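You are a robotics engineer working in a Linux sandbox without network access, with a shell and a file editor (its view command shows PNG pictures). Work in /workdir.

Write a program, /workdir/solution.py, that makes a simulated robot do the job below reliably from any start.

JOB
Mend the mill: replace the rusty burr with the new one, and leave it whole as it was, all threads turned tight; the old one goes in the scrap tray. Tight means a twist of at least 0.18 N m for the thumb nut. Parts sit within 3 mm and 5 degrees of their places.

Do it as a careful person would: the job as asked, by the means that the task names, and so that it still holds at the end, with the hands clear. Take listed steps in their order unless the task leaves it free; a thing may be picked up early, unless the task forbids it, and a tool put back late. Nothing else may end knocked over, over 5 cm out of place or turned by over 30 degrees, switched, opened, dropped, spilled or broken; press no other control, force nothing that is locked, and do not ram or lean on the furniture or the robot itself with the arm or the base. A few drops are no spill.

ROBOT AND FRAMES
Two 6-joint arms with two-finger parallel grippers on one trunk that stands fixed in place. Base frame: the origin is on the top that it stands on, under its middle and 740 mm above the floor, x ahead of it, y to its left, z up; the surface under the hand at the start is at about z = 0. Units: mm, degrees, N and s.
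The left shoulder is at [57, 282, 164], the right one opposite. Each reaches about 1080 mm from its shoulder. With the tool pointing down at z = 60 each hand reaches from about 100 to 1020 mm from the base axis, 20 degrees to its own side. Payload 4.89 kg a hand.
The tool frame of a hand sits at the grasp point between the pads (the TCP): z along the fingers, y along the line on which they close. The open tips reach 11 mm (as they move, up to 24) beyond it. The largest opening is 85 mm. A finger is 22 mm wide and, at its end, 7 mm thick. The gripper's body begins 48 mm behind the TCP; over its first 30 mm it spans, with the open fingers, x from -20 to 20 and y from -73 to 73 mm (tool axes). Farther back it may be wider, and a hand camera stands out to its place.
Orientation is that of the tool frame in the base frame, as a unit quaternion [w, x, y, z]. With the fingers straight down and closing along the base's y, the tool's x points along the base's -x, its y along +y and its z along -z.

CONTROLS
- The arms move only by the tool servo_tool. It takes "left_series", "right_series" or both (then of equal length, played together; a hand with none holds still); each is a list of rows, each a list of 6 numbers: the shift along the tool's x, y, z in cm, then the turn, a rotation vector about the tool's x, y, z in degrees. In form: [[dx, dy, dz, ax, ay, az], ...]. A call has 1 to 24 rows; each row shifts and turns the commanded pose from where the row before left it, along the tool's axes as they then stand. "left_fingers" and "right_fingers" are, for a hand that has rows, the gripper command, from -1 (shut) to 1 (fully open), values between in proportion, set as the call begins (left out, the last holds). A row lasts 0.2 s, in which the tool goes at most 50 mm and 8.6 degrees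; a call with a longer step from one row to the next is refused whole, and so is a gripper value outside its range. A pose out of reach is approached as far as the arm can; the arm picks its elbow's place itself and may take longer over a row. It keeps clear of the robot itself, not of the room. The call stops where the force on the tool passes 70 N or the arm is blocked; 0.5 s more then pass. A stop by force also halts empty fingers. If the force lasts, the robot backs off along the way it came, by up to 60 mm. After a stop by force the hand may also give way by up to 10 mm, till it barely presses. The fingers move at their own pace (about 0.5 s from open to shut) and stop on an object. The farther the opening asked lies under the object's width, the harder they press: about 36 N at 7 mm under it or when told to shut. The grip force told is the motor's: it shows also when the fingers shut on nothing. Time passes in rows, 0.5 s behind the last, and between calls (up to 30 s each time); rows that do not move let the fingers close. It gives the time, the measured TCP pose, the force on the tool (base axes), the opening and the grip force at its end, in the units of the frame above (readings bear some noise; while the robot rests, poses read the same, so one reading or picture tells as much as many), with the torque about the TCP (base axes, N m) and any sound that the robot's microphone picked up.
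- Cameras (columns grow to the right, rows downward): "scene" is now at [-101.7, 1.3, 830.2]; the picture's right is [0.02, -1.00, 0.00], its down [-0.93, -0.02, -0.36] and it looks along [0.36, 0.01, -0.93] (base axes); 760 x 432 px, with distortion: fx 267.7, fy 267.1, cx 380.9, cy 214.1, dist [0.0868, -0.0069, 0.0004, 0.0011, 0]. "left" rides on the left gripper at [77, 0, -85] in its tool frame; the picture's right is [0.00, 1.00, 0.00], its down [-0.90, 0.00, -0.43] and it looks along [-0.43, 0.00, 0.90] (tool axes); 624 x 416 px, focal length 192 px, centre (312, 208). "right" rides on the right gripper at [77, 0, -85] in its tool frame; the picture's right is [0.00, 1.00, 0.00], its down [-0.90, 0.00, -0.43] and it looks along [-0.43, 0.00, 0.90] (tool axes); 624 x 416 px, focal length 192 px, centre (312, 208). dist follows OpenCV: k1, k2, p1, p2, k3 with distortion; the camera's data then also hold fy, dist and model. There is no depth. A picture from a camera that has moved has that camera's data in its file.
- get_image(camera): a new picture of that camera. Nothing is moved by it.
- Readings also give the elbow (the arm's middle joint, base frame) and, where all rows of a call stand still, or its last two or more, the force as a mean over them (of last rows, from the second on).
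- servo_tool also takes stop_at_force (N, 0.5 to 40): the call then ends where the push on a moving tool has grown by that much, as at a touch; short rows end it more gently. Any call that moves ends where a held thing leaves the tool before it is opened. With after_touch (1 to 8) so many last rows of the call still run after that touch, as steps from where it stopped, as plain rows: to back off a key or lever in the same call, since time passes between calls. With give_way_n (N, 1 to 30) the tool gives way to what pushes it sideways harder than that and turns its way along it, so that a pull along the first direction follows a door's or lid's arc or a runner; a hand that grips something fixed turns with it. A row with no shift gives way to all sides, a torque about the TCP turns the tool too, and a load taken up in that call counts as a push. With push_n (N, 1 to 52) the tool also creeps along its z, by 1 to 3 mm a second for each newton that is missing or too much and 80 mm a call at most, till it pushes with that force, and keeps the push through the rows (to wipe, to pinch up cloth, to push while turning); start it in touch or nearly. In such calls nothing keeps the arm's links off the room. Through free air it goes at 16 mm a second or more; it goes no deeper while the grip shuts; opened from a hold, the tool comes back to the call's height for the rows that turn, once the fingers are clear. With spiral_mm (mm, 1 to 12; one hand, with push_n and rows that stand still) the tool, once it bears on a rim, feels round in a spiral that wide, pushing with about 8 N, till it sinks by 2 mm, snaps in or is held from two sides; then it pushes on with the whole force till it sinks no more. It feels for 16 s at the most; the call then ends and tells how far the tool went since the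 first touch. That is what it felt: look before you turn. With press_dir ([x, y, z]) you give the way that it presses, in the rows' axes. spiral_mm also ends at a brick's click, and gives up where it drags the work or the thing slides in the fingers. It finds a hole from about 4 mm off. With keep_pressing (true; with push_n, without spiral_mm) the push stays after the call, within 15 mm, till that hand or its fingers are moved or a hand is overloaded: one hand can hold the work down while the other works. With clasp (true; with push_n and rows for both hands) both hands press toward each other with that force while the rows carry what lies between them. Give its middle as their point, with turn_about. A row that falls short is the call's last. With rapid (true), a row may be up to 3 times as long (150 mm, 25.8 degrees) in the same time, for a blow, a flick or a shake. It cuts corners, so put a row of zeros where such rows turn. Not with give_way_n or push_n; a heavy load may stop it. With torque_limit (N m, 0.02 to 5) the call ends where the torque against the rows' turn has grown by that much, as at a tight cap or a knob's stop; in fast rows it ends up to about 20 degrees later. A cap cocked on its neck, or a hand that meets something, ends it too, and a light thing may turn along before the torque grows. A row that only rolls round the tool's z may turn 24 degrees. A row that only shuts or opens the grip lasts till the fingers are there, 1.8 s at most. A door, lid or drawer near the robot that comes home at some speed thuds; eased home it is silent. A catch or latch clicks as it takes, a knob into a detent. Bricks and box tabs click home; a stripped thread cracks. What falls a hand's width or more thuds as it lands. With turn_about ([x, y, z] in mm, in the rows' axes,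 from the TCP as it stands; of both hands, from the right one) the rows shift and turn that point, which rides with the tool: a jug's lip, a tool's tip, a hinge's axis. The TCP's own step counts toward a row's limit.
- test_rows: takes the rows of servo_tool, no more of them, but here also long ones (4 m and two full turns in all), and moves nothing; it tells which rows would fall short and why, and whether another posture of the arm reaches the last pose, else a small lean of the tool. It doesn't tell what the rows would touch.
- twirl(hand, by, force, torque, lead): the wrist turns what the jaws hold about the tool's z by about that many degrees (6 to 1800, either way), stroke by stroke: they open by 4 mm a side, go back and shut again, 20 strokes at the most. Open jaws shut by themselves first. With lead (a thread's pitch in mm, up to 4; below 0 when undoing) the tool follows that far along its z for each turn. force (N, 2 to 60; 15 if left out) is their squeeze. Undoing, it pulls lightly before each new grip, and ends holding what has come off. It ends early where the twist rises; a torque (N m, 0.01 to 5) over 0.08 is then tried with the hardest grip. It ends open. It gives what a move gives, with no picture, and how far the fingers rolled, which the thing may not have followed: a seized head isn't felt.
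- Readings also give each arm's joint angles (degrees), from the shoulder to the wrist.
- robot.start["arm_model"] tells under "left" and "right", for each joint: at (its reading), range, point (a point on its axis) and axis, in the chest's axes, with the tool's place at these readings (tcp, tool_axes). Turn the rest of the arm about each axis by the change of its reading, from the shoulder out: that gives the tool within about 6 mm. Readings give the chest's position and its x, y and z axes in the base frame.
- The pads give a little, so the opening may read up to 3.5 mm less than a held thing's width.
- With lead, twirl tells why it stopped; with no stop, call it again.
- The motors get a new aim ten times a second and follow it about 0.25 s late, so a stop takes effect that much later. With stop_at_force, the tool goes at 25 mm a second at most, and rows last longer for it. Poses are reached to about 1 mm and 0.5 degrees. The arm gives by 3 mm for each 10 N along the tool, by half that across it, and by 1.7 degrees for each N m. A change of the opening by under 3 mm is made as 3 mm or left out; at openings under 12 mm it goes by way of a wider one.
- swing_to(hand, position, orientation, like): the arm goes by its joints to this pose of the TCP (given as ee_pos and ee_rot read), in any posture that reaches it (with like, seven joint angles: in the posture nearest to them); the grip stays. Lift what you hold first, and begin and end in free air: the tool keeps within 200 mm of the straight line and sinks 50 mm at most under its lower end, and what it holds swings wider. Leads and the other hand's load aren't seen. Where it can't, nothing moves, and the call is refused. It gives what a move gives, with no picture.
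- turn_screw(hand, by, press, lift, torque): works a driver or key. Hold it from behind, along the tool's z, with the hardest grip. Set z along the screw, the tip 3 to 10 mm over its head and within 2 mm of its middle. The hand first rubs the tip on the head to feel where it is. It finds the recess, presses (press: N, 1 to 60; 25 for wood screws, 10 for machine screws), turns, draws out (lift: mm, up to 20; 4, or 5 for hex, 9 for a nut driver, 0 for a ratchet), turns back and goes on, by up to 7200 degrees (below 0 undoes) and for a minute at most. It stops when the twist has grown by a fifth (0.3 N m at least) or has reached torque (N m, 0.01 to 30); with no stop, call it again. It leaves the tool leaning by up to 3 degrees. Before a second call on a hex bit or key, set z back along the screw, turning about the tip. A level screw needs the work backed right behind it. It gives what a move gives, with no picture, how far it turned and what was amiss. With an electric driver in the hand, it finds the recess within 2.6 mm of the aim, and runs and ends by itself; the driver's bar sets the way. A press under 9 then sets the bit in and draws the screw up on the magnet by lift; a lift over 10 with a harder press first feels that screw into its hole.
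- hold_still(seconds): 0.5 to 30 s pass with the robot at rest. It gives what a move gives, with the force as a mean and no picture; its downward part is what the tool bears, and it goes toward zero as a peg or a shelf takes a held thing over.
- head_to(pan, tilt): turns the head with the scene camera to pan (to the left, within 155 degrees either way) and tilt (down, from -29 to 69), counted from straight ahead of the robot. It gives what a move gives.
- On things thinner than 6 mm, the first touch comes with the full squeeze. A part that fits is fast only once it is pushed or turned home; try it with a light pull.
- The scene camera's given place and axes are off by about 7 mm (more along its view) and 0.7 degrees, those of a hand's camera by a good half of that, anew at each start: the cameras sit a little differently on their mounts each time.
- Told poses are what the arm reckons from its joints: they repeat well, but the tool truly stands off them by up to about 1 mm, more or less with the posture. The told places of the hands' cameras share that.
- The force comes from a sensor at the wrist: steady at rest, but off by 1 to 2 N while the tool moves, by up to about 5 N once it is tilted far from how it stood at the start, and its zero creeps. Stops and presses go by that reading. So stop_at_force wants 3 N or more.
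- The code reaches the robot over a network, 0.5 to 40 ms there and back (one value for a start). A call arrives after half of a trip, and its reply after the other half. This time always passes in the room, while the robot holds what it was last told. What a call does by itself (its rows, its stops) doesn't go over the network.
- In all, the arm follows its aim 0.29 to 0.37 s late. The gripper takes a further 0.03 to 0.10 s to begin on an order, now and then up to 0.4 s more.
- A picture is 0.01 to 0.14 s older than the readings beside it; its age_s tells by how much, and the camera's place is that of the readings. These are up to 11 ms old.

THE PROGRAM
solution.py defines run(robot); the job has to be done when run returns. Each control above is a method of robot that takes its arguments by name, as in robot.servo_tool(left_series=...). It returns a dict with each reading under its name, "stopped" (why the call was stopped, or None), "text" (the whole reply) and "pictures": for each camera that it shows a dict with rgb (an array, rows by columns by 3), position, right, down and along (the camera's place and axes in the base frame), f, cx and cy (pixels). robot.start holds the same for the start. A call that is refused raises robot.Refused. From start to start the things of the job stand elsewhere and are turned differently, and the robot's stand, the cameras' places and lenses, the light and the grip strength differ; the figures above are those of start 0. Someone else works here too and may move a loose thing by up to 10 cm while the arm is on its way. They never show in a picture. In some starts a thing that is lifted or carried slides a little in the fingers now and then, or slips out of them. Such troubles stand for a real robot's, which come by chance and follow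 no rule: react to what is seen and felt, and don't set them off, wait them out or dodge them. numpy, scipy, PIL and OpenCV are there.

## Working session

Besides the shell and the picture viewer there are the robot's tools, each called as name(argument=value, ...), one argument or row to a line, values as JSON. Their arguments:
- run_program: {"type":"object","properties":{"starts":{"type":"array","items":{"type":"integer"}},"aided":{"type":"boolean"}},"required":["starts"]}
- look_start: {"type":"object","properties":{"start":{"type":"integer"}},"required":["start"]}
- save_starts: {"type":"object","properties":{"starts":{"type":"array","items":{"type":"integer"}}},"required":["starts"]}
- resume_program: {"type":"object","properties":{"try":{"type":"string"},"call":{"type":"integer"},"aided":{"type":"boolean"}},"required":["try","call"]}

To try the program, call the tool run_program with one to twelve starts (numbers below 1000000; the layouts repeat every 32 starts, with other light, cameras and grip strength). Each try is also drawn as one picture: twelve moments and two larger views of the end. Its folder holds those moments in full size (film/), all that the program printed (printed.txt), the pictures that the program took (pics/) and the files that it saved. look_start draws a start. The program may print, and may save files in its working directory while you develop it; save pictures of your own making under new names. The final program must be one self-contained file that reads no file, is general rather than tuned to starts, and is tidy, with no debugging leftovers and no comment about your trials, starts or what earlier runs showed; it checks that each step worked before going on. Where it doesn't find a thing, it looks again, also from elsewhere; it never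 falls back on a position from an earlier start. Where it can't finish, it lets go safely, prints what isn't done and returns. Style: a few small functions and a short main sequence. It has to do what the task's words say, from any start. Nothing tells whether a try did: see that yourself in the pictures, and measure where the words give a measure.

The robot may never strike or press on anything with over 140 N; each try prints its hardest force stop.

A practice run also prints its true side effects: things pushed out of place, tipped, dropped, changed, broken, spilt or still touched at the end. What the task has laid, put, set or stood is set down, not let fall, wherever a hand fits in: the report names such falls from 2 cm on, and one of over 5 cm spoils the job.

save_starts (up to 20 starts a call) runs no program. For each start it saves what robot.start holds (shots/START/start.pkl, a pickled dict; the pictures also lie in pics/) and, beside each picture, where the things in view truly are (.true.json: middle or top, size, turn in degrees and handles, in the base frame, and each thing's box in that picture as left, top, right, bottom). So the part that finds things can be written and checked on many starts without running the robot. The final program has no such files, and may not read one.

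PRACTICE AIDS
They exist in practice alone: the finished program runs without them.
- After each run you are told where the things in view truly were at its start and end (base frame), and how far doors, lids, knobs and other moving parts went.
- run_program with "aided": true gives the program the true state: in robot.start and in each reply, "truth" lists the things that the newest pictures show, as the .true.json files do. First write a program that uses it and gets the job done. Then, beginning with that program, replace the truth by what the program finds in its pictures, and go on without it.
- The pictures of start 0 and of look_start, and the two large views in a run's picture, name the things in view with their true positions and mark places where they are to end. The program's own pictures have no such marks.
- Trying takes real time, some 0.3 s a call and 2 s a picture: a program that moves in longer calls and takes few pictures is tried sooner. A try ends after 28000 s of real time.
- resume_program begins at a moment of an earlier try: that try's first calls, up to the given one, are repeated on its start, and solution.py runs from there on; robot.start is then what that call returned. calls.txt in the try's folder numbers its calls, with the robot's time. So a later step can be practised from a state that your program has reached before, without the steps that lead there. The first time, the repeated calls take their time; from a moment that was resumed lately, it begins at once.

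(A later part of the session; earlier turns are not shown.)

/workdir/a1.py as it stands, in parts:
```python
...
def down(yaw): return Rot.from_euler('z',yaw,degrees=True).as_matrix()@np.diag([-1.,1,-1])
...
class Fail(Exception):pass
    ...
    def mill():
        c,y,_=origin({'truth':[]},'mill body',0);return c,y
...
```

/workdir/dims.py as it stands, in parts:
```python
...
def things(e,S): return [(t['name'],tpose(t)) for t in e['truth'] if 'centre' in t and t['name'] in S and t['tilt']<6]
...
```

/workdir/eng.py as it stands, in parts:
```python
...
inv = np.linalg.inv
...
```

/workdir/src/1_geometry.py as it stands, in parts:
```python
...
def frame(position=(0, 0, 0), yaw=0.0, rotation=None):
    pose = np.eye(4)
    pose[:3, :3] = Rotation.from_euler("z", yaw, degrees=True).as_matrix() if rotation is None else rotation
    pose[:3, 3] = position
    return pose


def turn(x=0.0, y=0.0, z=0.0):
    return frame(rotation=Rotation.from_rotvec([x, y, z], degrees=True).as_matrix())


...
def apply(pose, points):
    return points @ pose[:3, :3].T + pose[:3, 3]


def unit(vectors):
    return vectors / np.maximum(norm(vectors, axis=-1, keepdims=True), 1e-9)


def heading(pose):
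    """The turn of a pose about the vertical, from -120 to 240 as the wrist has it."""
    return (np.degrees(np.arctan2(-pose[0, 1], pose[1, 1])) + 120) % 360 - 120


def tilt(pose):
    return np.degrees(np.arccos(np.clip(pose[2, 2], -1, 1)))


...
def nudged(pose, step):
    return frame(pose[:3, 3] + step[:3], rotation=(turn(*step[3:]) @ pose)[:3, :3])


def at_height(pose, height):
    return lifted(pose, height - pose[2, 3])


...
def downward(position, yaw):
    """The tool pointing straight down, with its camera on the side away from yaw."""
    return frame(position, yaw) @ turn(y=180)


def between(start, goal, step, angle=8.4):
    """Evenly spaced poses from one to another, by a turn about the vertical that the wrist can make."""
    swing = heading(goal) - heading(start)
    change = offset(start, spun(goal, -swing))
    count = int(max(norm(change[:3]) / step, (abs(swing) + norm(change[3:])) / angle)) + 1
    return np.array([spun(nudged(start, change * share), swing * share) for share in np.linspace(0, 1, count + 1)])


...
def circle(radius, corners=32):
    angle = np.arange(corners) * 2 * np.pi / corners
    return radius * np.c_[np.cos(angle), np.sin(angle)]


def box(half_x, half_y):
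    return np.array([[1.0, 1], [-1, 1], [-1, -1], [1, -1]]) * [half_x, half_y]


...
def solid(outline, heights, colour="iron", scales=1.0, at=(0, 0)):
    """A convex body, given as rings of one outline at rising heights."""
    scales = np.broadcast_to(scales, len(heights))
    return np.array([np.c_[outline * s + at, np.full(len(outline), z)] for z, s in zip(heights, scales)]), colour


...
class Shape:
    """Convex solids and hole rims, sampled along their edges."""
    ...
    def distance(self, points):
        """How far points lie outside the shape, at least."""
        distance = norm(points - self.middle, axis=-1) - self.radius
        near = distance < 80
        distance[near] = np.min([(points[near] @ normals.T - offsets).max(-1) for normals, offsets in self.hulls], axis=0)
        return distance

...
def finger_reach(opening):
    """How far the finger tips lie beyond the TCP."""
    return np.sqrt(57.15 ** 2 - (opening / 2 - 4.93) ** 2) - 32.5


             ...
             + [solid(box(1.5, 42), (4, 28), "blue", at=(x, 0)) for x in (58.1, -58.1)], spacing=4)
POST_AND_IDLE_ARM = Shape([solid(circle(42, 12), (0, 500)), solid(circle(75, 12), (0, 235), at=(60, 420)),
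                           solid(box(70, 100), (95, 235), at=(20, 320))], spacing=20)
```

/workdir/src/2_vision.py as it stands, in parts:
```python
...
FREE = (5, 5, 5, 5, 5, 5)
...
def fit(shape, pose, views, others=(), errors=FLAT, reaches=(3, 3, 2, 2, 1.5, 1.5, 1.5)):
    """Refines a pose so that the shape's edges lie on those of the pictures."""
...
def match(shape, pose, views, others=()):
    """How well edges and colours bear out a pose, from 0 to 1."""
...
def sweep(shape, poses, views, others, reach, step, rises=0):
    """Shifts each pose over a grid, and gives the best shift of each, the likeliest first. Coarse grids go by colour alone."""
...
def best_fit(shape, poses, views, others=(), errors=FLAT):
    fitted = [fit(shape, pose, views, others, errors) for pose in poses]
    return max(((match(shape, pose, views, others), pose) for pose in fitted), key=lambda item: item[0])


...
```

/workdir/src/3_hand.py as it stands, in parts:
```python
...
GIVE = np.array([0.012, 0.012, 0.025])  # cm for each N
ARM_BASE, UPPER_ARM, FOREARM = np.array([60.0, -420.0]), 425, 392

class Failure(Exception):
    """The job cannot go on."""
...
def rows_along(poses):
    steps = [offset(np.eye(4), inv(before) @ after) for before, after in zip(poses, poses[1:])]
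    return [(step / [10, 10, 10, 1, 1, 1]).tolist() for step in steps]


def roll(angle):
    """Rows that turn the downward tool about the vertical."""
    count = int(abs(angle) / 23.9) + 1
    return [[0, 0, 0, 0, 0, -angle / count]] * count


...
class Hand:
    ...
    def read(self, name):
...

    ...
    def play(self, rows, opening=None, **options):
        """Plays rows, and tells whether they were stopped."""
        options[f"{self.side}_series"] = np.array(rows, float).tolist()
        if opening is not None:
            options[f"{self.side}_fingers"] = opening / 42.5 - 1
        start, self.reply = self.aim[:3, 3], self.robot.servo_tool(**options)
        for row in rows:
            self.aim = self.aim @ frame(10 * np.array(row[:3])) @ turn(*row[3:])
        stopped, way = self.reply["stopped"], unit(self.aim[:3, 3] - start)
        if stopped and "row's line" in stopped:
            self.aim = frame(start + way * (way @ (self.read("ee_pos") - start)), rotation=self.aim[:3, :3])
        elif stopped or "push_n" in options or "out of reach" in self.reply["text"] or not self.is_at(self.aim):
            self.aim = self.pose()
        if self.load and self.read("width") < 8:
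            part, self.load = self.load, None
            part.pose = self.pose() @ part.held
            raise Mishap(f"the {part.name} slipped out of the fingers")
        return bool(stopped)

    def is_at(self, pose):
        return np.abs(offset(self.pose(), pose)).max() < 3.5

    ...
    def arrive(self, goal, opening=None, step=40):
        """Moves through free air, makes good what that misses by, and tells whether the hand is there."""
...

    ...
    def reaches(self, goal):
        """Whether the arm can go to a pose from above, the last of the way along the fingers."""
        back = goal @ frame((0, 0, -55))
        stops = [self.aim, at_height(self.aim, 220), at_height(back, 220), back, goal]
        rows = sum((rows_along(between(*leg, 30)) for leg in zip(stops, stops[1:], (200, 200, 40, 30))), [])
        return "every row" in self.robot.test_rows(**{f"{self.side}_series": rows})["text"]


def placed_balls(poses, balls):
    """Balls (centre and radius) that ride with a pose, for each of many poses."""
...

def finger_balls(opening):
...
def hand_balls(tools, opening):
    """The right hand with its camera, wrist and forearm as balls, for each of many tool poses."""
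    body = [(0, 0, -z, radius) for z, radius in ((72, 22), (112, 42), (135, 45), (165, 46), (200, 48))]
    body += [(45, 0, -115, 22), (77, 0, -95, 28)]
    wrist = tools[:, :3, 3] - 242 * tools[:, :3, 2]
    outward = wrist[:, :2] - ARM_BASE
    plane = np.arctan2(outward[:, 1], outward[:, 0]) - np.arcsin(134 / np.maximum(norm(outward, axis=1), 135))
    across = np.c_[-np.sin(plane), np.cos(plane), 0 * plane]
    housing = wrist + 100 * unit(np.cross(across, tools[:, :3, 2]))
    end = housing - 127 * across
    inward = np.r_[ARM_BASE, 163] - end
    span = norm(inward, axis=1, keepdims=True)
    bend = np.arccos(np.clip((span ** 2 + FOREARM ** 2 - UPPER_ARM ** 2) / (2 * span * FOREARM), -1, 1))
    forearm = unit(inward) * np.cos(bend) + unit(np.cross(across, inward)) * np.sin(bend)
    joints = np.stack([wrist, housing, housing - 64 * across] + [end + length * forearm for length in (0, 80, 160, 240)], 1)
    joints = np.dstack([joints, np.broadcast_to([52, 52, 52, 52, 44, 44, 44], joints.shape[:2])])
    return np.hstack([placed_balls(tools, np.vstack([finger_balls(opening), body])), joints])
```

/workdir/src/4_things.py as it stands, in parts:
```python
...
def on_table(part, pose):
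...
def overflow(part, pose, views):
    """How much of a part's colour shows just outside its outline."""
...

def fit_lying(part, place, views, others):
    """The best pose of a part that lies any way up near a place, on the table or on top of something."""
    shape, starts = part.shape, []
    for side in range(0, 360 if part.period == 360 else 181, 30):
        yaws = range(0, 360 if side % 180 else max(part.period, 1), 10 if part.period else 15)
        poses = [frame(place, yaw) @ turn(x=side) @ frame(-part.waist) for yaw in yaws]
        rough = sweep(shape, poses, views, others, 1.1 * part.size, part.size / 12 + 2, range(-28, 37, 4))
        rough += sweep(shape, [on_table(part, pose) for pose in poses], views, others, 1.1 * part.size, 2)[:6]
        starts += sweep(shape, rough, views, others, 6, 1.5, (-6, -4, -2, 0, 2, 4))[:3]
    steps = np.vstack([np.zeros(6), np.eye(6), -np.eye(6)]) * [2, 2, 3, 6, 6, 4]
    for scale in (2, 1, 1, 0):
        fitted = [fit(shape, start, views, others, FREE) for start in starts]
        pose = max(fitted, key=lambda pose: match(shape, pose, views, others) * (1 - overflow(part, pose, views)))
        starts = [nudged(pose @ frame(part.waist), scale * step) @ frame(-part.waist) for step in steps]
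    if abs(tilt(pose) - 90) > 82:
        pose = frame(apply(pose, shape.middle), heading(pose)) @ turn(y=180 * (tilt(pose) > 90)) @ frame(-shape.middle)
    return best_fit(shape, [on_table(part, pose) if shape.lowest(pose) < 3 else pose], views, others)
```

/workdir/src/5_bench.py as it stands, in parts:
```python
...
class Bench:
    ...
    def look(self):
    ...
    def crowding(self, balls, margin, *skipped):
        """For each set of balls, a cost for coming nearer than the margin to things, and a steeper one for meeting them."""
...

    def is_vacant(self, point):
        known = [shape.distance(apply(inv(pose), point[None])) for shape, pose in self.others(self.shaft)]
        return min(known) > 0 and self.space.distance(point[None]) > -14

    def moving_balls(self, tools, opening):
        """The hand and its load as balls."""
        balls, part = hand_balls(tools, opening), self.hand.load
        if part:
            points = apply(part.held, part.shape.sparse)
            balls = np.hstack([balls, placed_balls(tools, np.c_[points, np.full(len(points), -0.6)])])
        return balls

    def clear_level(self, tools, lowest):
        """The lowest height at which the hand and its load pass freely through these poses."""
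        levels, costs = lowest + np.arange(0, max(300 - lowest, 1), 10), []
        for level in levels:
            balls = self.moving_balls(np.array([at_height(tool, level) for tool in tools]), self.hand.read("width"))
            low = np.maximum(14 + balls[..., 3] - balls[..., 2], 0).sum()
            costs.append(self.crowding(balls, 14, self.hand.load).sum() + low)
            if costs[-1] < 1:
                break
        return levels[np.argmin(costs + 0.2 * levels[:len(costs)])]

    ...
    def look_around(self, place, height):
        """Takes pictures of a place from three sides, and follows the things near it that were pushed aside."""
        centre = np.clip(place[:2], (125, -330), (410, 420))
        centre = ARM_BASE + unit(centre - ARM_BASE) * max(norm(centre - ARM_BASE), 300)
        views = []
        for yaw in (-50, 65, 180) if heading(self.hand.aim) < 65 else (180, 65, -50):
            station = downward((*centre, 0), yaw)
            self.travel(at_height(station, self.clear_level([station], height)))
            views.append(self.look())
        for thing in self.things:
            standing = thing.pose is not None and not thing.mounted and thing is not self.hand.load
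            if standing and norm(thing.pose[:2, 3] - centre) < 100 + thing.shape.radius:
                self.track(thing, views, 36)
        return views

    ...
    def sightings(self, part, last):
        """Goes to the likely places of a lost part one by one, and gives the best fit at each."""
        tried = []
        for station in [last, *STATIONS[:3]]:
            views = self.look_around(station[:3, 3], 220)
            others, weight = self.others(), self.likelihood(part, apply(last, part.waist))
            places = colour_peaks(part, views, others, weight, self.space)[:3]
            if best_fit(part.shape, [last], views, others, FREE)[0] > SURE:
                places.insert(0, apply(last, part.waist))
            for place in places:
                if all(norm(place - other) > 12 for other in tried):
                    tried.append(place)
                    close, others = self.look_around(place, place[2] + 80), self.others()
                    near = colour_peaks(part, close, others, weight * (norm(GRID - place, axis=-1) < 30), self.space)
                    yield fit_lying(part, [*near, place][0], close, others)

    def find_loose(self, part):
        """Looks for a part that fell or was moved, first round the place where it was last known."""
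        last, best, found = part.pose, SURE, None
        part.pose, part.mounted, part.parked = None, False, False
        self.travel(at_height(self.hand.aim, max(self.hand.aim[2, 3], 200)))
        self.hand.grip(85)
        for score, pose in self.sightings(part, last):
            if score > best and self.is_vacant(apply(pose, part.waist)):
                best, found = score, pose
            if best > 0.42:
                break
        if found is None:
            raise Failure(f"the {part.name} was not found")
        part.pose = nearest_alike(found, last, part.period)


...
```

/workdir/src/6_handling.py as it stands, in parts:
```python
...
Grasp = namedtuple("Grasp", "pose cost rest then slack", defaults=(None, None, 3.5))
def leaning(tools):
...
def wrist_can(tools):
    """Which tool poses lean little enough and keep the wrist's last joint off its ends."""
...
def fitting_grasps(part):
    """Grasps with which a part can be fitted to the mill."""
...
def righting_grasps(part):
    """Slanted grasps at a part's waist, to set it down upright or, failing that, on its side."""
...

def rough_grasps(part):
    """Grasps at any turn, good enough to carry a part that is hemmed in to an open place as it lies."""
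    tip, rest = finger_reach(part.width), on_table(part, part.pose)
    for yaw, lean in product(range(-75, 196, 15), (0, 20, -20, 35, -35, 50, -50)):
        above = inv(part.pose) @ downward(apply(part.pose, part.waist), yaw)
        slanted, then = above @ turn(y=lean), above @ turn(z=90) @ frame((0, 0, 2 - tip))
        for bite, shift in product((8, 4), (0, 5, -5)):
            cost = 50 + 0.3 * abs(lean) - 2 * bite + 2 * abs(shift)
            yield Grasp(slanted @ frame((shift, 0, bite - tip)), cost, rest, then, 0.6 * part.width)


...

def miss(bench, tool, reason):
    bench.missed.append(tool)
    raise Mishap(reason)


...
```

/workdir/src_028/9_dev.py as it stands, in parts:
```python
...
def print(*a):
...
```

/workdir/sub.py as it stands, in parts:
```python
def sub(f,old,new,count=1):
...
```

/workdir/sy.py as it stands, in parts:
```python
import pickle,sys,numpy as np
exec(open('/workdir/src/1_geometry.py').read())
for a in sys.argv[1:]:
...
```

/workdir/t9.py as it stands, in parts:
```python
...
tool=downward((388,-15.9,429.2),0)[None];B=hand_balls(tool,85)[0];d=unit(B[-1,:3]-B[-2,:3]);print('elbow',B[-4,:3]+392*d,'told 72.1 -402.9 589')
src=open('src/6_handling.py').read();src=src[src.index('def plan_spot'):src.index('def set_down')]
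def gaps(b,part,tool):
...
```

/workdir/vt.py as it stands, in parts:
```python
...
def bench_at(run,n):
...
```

View /workdir/pics/n1.png

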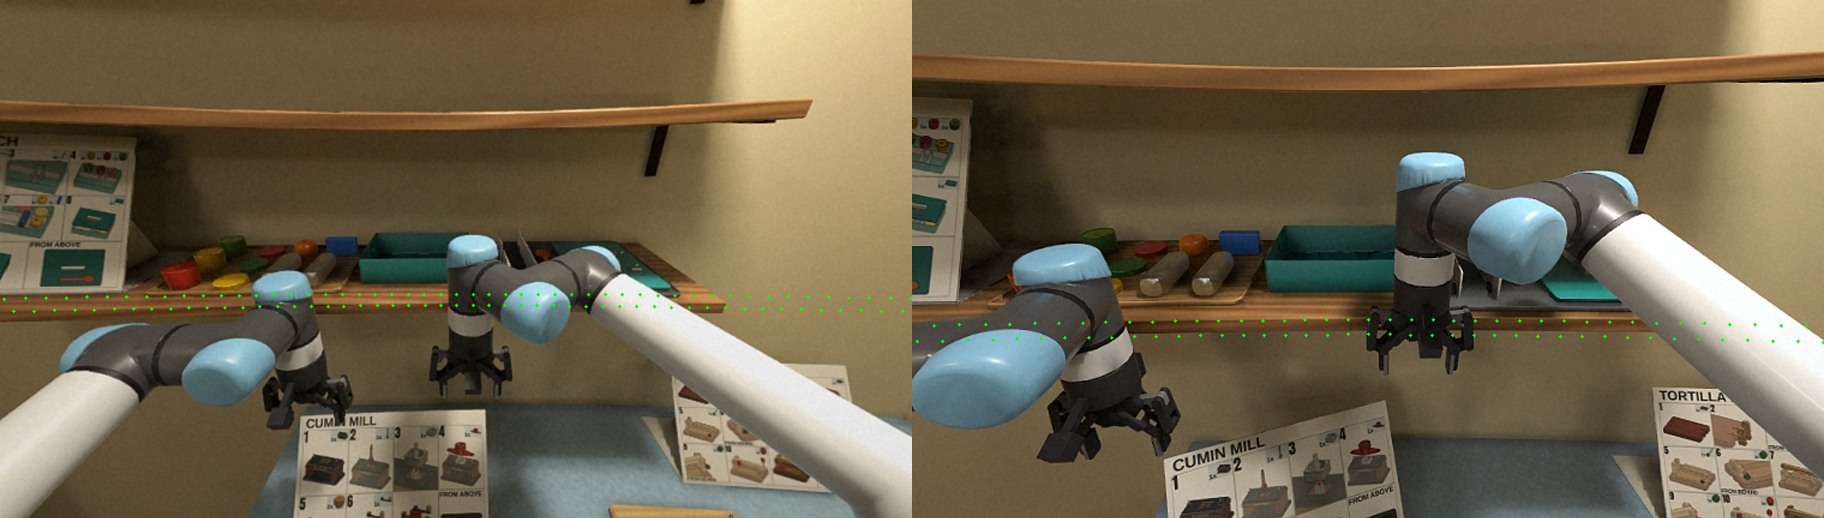

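```bash
cd /workdir && cp -r src src_029 && python3 - <<'E'
from sub import sub
import re
sub('1_geometry.py','''POST_AND_IDLE_ARM = Shape([solid(circle(42, 12), (0, 500)), solid(circle(75, 12), (0, 235), at=(60, 420)),
                           solid(box(70, 100), (95, 235), at=(20, 320))], spacing=20)
''','''ARM_BASE, IDLE_BASE = np.array([60.0, -420.0]), np.array([60.0, 420.0])
# The head's post, the idle arm's base and shoulder, and the shelf on the wall.
FIXTURES = Shape([solid(circle(42, 12), (0, 500)), solid(circle(75, 12), (0, 235), at=IDLE_BASE),
                  solid(box(70, 100), (95, 235), at=(20, 320)), solid(box(200, 900), (550, 950), at=(625, 0))], spacing=50)
''')
sub('3_hand.py','ARM_BASE, UPPER_ARM, FOREARM = np.array([60.0, -420.0]), 425, 392','UPPER_ARM, FOREARM = 425, 392')
sub('5_bench.py','POST_AND_IDLE_ARM','FIXTURES')
sub('3_hand.py','''for length in (0, 80, 160, 240)], 1)
    joints = np.dstack([joints, np.broadcast_to([52, 52, 52, 52, 44, 44, 44], joints.shape[:2])])''','''for length in range(0, 301, 60)], 1)
    joints = np.dstack([joints, np.broadcast_to([52] * 4 + [46] * 5, joints.shape[:2])])''')
sub('3_hand.py','''self.read("width") < 8:''','''self.read("width") < 14:''')
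sub('3_hand.py','''def roll(angle):''','''def crossing(start, goal, level, farthest=np.inf):
    """The stops on a level way from over one pose to over another. The tool crosses upright, and may keep near the robot."""
    upright = [downward((min(pose[0, 3], farthest), pose[1, 3], level), heading(pose)) for pose in (start, goal)]
    return [at_height(start, level), *upright, at_height(goal, level)]


def roll(angle):''')
sub('3_hand.py','''        stops = [self.aim, at_height(self.aim, 220), at_height(back, 220), back, goal]
        rows = sum((rows_along(between(*leg, 30)) for leg in zip(stops, stops[1:], (200, 200, 40, 30))), [])
''','''        stops = [self.aim, *crossing(self.aim, back, max(self.aim[2, 3], 220)), back, goal]
        rows = sum((rows_along(between(*leg, 45)) for leg in zip(stops, stops[1:], (300, 300, 200, 300, 45, 30))), [])
''')
p='src/5_bench.py';s=open(p).read()
a=s.index('    def is_vacant');b=s.index('    def moving_balls')
s=s[:a]+s[b:]
a=s.index('    def clear_level');b=s.index('        for thing in self.things:\n            standing')
s=s[:a]+'''    def clear_level(self, stops, lowest):
        """The best height for the hand and its load to pass through these stops, and what it costs."""
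        tools, options = np.vstack([between(*leg, 12) for leg in zip(stops, stops[1:])]), []
        for level in lowest + np.arange(0, max(300 - lowest, 1), 10):
            balls = self.moving_balls(np.array([at_height(tool, level) for tool in tools]), self.hand.read("width"))
            low = np.maximum(14 + balls[..., 3] - balls[..., 2], 0).sum()
            cost = self.crowding(balls, 14, self.hand.load).sum() + low
            options.append((cost + 0.2 * level, level))
            if cost < 1:
                break
        return min(options)

    def travel(self, goal, opening=None):
        """Goes up, across and down to a pose, and tells whether the hand got there."""
        hand = self.hand
        for lowest in (0, 240):
            start, lowest = hand.aim, max(lowest, hand.aim[2, 3], goal[2, 3])
            ways = {farthest: self.clear_level(crossing(start, goal, 0, farthest), lowest) for farthest in (np.inf, 250)}
            farthest = min(ways, key=lambda farthest: ways[farthest][0] + 15 * (farthest < np.inf))
            stops = crossing(start, goal, ways[farthest][1], farthest)
            if all(hand.is_at(stop) or hand.arrive(stop, opening if i > 1 else None) for i, stop in enumerate(stops)):
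                return hand.arrive(goal, opening, 25)
        return False

    def look_around(self, place, height):
        """Takes pictures of a place from three sides, and follows the things near it that were pushed aside."""
        centre, views = np.clip(place[:2], (125, -330), (410, 420)), []
        for base, room in ((ARM_BASE, 300), (IDLE_BASE, 180)):
            centre = base + unit(centre - base) * max(norm(centre - base), room)
        for yaw in (-50, 65, 180) if heading(self.hand.aim) < 65 else (180, 65, -50):
            stations = [downward((x, centre[1], 0), yaw) for x in np.arange(centre[0], min(centre[0] - 1, 240), -25)]
            levels = np.array([self.clear_level([station, station], height) for station in stations])
            best = np.argmin(levels[:, 0] + 6 * np.arange(len(stations)))
            self.travel(at_height(stations[best], levels[best, 1]))
            views.append(self.look())
'''+s[b:]
s=s.replace('''                    yield fit_lying(part, [*near, place][0], close, others)
''','''                    for pitch in (0, 25, 50, 75) if part.period > 90 else (0,):
                        score, pose = fit_lying(part, [*near, place][0], close, others, pitch)
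                        yield score, pose
                        if score < 0.14 and pitch == 0:
                            break
''')
s=s.replace('''            if score > best and self.is_vacant(apply(pose, part.waist)):''','''            if score > best and (score > 0.5 or self.space.distance(apply(pose, part.waist[None])) > -14):''')
s=s.replace('if best > 0.42:','if best > 0.38:')
open(p,'w').write(s)
p='src/4_things.py';s=open(p).read()
a=s.index('def fit_lying')
s=s[:a]+'''def unburied(part, pose, others):
    """From 1 down to 0, as more of a part would lie inside the table or other things."""
    points = apply(pose, part.shape.points[::3])
    inside = [shape.distance(apply(inv(place), points)) < -7 for shape, place in others]
    return (1 - np.any(inside + [points[:, 2] < -3.5], axis=0).mean()) ** 3


def fit_lying(part, place, views, others, pitch):
    """The best pose of a part that lies any way up near a place, with its x axis sloping by about the pitch."""
    shape, starts = part.shape, []
    for side, slope in product(range(0, 360 if part.period == 360 else 181, 30), {pitch, -pitch}):
        yaws = range(0, 360 if side % 180 or pitch else max(part.period, 1), 10 if part.period else 15)
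        poses = [frame(place, yaw) @ turn(y=slope) @ turn(x=side) @ frame(-part.waist) for yaw in yaws]
        rough = sweep(shape, poses, views, others, 1.1 * part.size, part.size / 12 + 2, range(-28, 37, 4))[:6 if pitch else None]
        if not pitch:
            rough += sweep(shape, [on_table(part, pose) for pose in poses], views, others, 1.1 * part.size, 2)[:6]
        starts += sweep(shape, rough, views, others, 6, 1.5, (-6, -4, -2, 0, 2, 4))[:2 if pitch else 3]

    def merit(pose):
        return match(shape, pose, views, others) * (1 - overflow(part, pose, views)) * unburied(part, pose, others)

    steps = np.vstack([np.zeros(6), np.eye(6), -np.eye(6)]) * [2, 2, 3, 6, 6, 4]
    for scale in (2, 1, 1, 0):
        pose = max((fit(shape, start, views, others, FREE) for start in starts), key=merit)
        starts = [nudged(pose @ frame(part.waist), scale * step) @ frame(-part.waist) for step in steps]
    if abs(tilt(pose) - 90) > 82:
        pose = frame(apply(pose, shape.middle), heading(pose)) @ turn(y=180 * (tilt(pose) > 90)) @ frame(-shape.middle)
    score, pose = best_fit(shape, [on_table(part, pose) if shape.lowest(pose) < 3 else pose], views, others)
    return score * unburied(part, pose, others), pose
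'''
open(p,'w').write(s)

p='src/6_handling.py';s=open(p).read()
a=s.index('def rough_grasps');b=s.index('def miss(')
s=s[:a]+'''def rough_grasps(part, proper):
    """Grasps at any turn, good enough to carry a part that is hemmed in to a place with room for a proper one."""
    tip, rest = finger_reach(part.width), on_table(part, part.pose)
    tools = rest @ [grasp.pose for grasp in proper]
    efforts = [effort(grasp, 60) for grasp in proper] + grounding(tools, part.opening) + 1000 * (leaning(tools) > 57)
    for yaw, lean in product(range(-75, 196, 15), (0, 20, -20, 35, -35, 50, -50)):
        slanted = inv(part.pose) @ downward(apply(part.pose, part.waist), yaw) @ turn(y=lean)
        for bite, shift in product((8, 4), (0, 5, -5)):
            cost = 50 + 0.3 * abs(lean) - 2 * bite + 2 * abs(shift) + 150 * part.parked
            yield Grasp(slanted @ frame((shift, 0, bite - tip)), cost, rest, proper[efforts.argmin()].pose, 0.6 * part.width)


def effort(grasp, detour):
    return grasp.cost + (0 if grasp.rest is None else detour * (1 + tilt(grasp.rest) / 90 + (grasp.slack > 5)))


def grounding(tools, opening):
    balls = hand_balls(tools, opening)
    return 200 * np.maximum(balls[..., 3] - balls[..., 2], 0).sum(-1)


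def charged(grasps, costs):
    """The grasps with more costs added, less those that then cost too much."""
    return [grasp._replace(cost=grasp.cost + cost) for grasp, cost in zip(grasps, costs) if grasp.cost + cost < 800]


def sound(part, grasps):
    """Charges grasps for fouling the part on the way in, and the table as it is set down."""
    grasps = list(grasps)
    poses = np.array([grasp.pose for grasp in grasps])
    costs = grounding([np.eye(4) if grasp.rest is None else grasp.rest for grasp in grasps] @ poses, part.width)
    for back in (0, 6, 14, 24):
        fingers = placed_balls(poses @ frame((0, 0, -back)), finger_balls(part.opening))
        depth = fingers[..., 3] - part.shape.distance(fingers[..., :3])
        costs += (3 * np.maximum(depth + 1, 0) + 40 * np.maximum(depth - 0.5, 0)).sum(-1)
    return charged(grasps, costs)


def roomy(bench, part, grasps):
    """Charges grasps for how much the hand is hemmed in, and for misses at the same place."""
    tools = part.pose @ np.reshape([grasp.pose for grasp in grasps], (-1, 4, 4))
    grasps, tools = compress(grasps, wrist_can(tools)), tools[wrist_can(tools)]
    ways = (tools @ frame((0, 0, -25)), part.opening), (tools, part.opening), (tools, part.width)
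    costs = 10 * sum(bench.crowding(hand_balls(*way), 2, part) for way in ways) + 0.3 * np.maximum(leaning(tools) - 45, 0)
    for missed in bench.missed:
        costs += 300 * (norm((tools - missed)[:, :3] * [1, 1, 1, 0.02], axis=(1, 2)) < 0.6)
    return charged(grasps, costs)


def plan_grasp(bench, part):
    """The best grasp that the arm can reach."""
    if part.mounted:
        return min(fitting_grasps(part), key=lambda grasp: abs(heading(part.pose @ grasp.pose) - heading(bench.mill.pose) - 180))
    proper, refused = sound(part, chain(fitting_grasps(part), righting_grasps(part))), []
    grasps = roomy(bench, part, proper + sound(part, rough_grasps(part, proper)))
    for grasp in sorted(grasps, key=lambda grasp: effort(grasp, 500 if part.parked else 60)):
        if not any(np.allclose(grasp.pose[:3, :3], other) for other in refused):
            if bench.hand.reaches(part.pose @ grasp.pose):
                return grasp
            refused.append(grasp.pose[:3, :3])
    raise Failure(f"the {part.name} lies where the hand cannot grip it")


'''+s[b:]
s=s.replace(" + 150 * part.parked","")
open(p,'w').write(s)
E
./build.sh; cat > u1.py <<'E'
from vt import *
b,_,_=bench_at('runs/028_start6',27);b.space.field[:]=99
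for part,rests in ((b.nuts[0],(0,61,90,180)),(b.hopper,(0,86,180)),(b.crank,(0,75,90,-90,170)),(b.rusty,(0,90,180))):
  for t in rests:
    part.pose=on_table(part,frame((330,-80,0),-60)@turn(x=t));t0=time.time()
    P=sound(part,chain(fitting_grasps(part),righting_grasps(part)));T=part.pose@[g.pose for g in P]
    e=np.array([effort(g,60) for g in P])+grounding(T,part.opening)+1000*(leaning(T)>57);g=P[e.argmin()]
    print(part.name,t,'effort %.0f cost %.0f lean %.0f'%(e.min(),g.cost,leaning(T[e.argmin()])),g.rest is not None and round(tilt(g.rest)),'ground %.0f'%grounding(T,part.opening)[e.argmin()],len(P))
  part.pose=None
  print('   fitting',[round(g.cost) for g in sound(setattr(part,'pose',frame((300,0,0),-90)) or part,fitting_grasps(part))])
E
python3 u1.py
```

```text
1445 solution.py
thumb nut 0 effort 0 cost 0 lean 0 False ground 0 4812
thumb nut 61 effort 46 cost -14 lean 51 0 ground 0 4812
thumb nut 90 effort 57 cost -3 lean 55 0 ground 0 4812
thumb nut 180 effort 144 cost 24 lean 55 90 ground 0 4812
   fitting [1, 2, 2, 3, 4, 5, 5, 4, 3, 2, 1, 0]
hopper 0 effort 2 cost 2 lean 0 False ground 0 450
hopper 86 effort 43 cost -17 lean 51 0 ground 0 450
hopper 180 effort 148 cost 28 lean 55 90 ground 0 450
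   fitting [1, 5, 9, 8, 13, 12]
crank 0 effort 2 cost 2 lean 0 False ground 0 441
crank 75 effort 40 cost -20 lean 55 0 ground 0 441
crank 90 effort 47 cost -13 lean 55 0 ground 0 441
crank -90 effort 47 cost -13 lean 55 0 ground 0 441
crank 170 effort 138 cost 18 lean 35 90 ground 0 441
   fitting [1, 9, 8, 21, 20]
rusty burr 0 effort 1 cost 1 lean 0 False ground 0 836
rusty burr 90 effort 55 cost -5 lean 55 0 ground 0 836
rusty burr 180 effort 125 cost 5 lean 55 90 ground 0 836
   fitting [1, 3, 5, 2]
```

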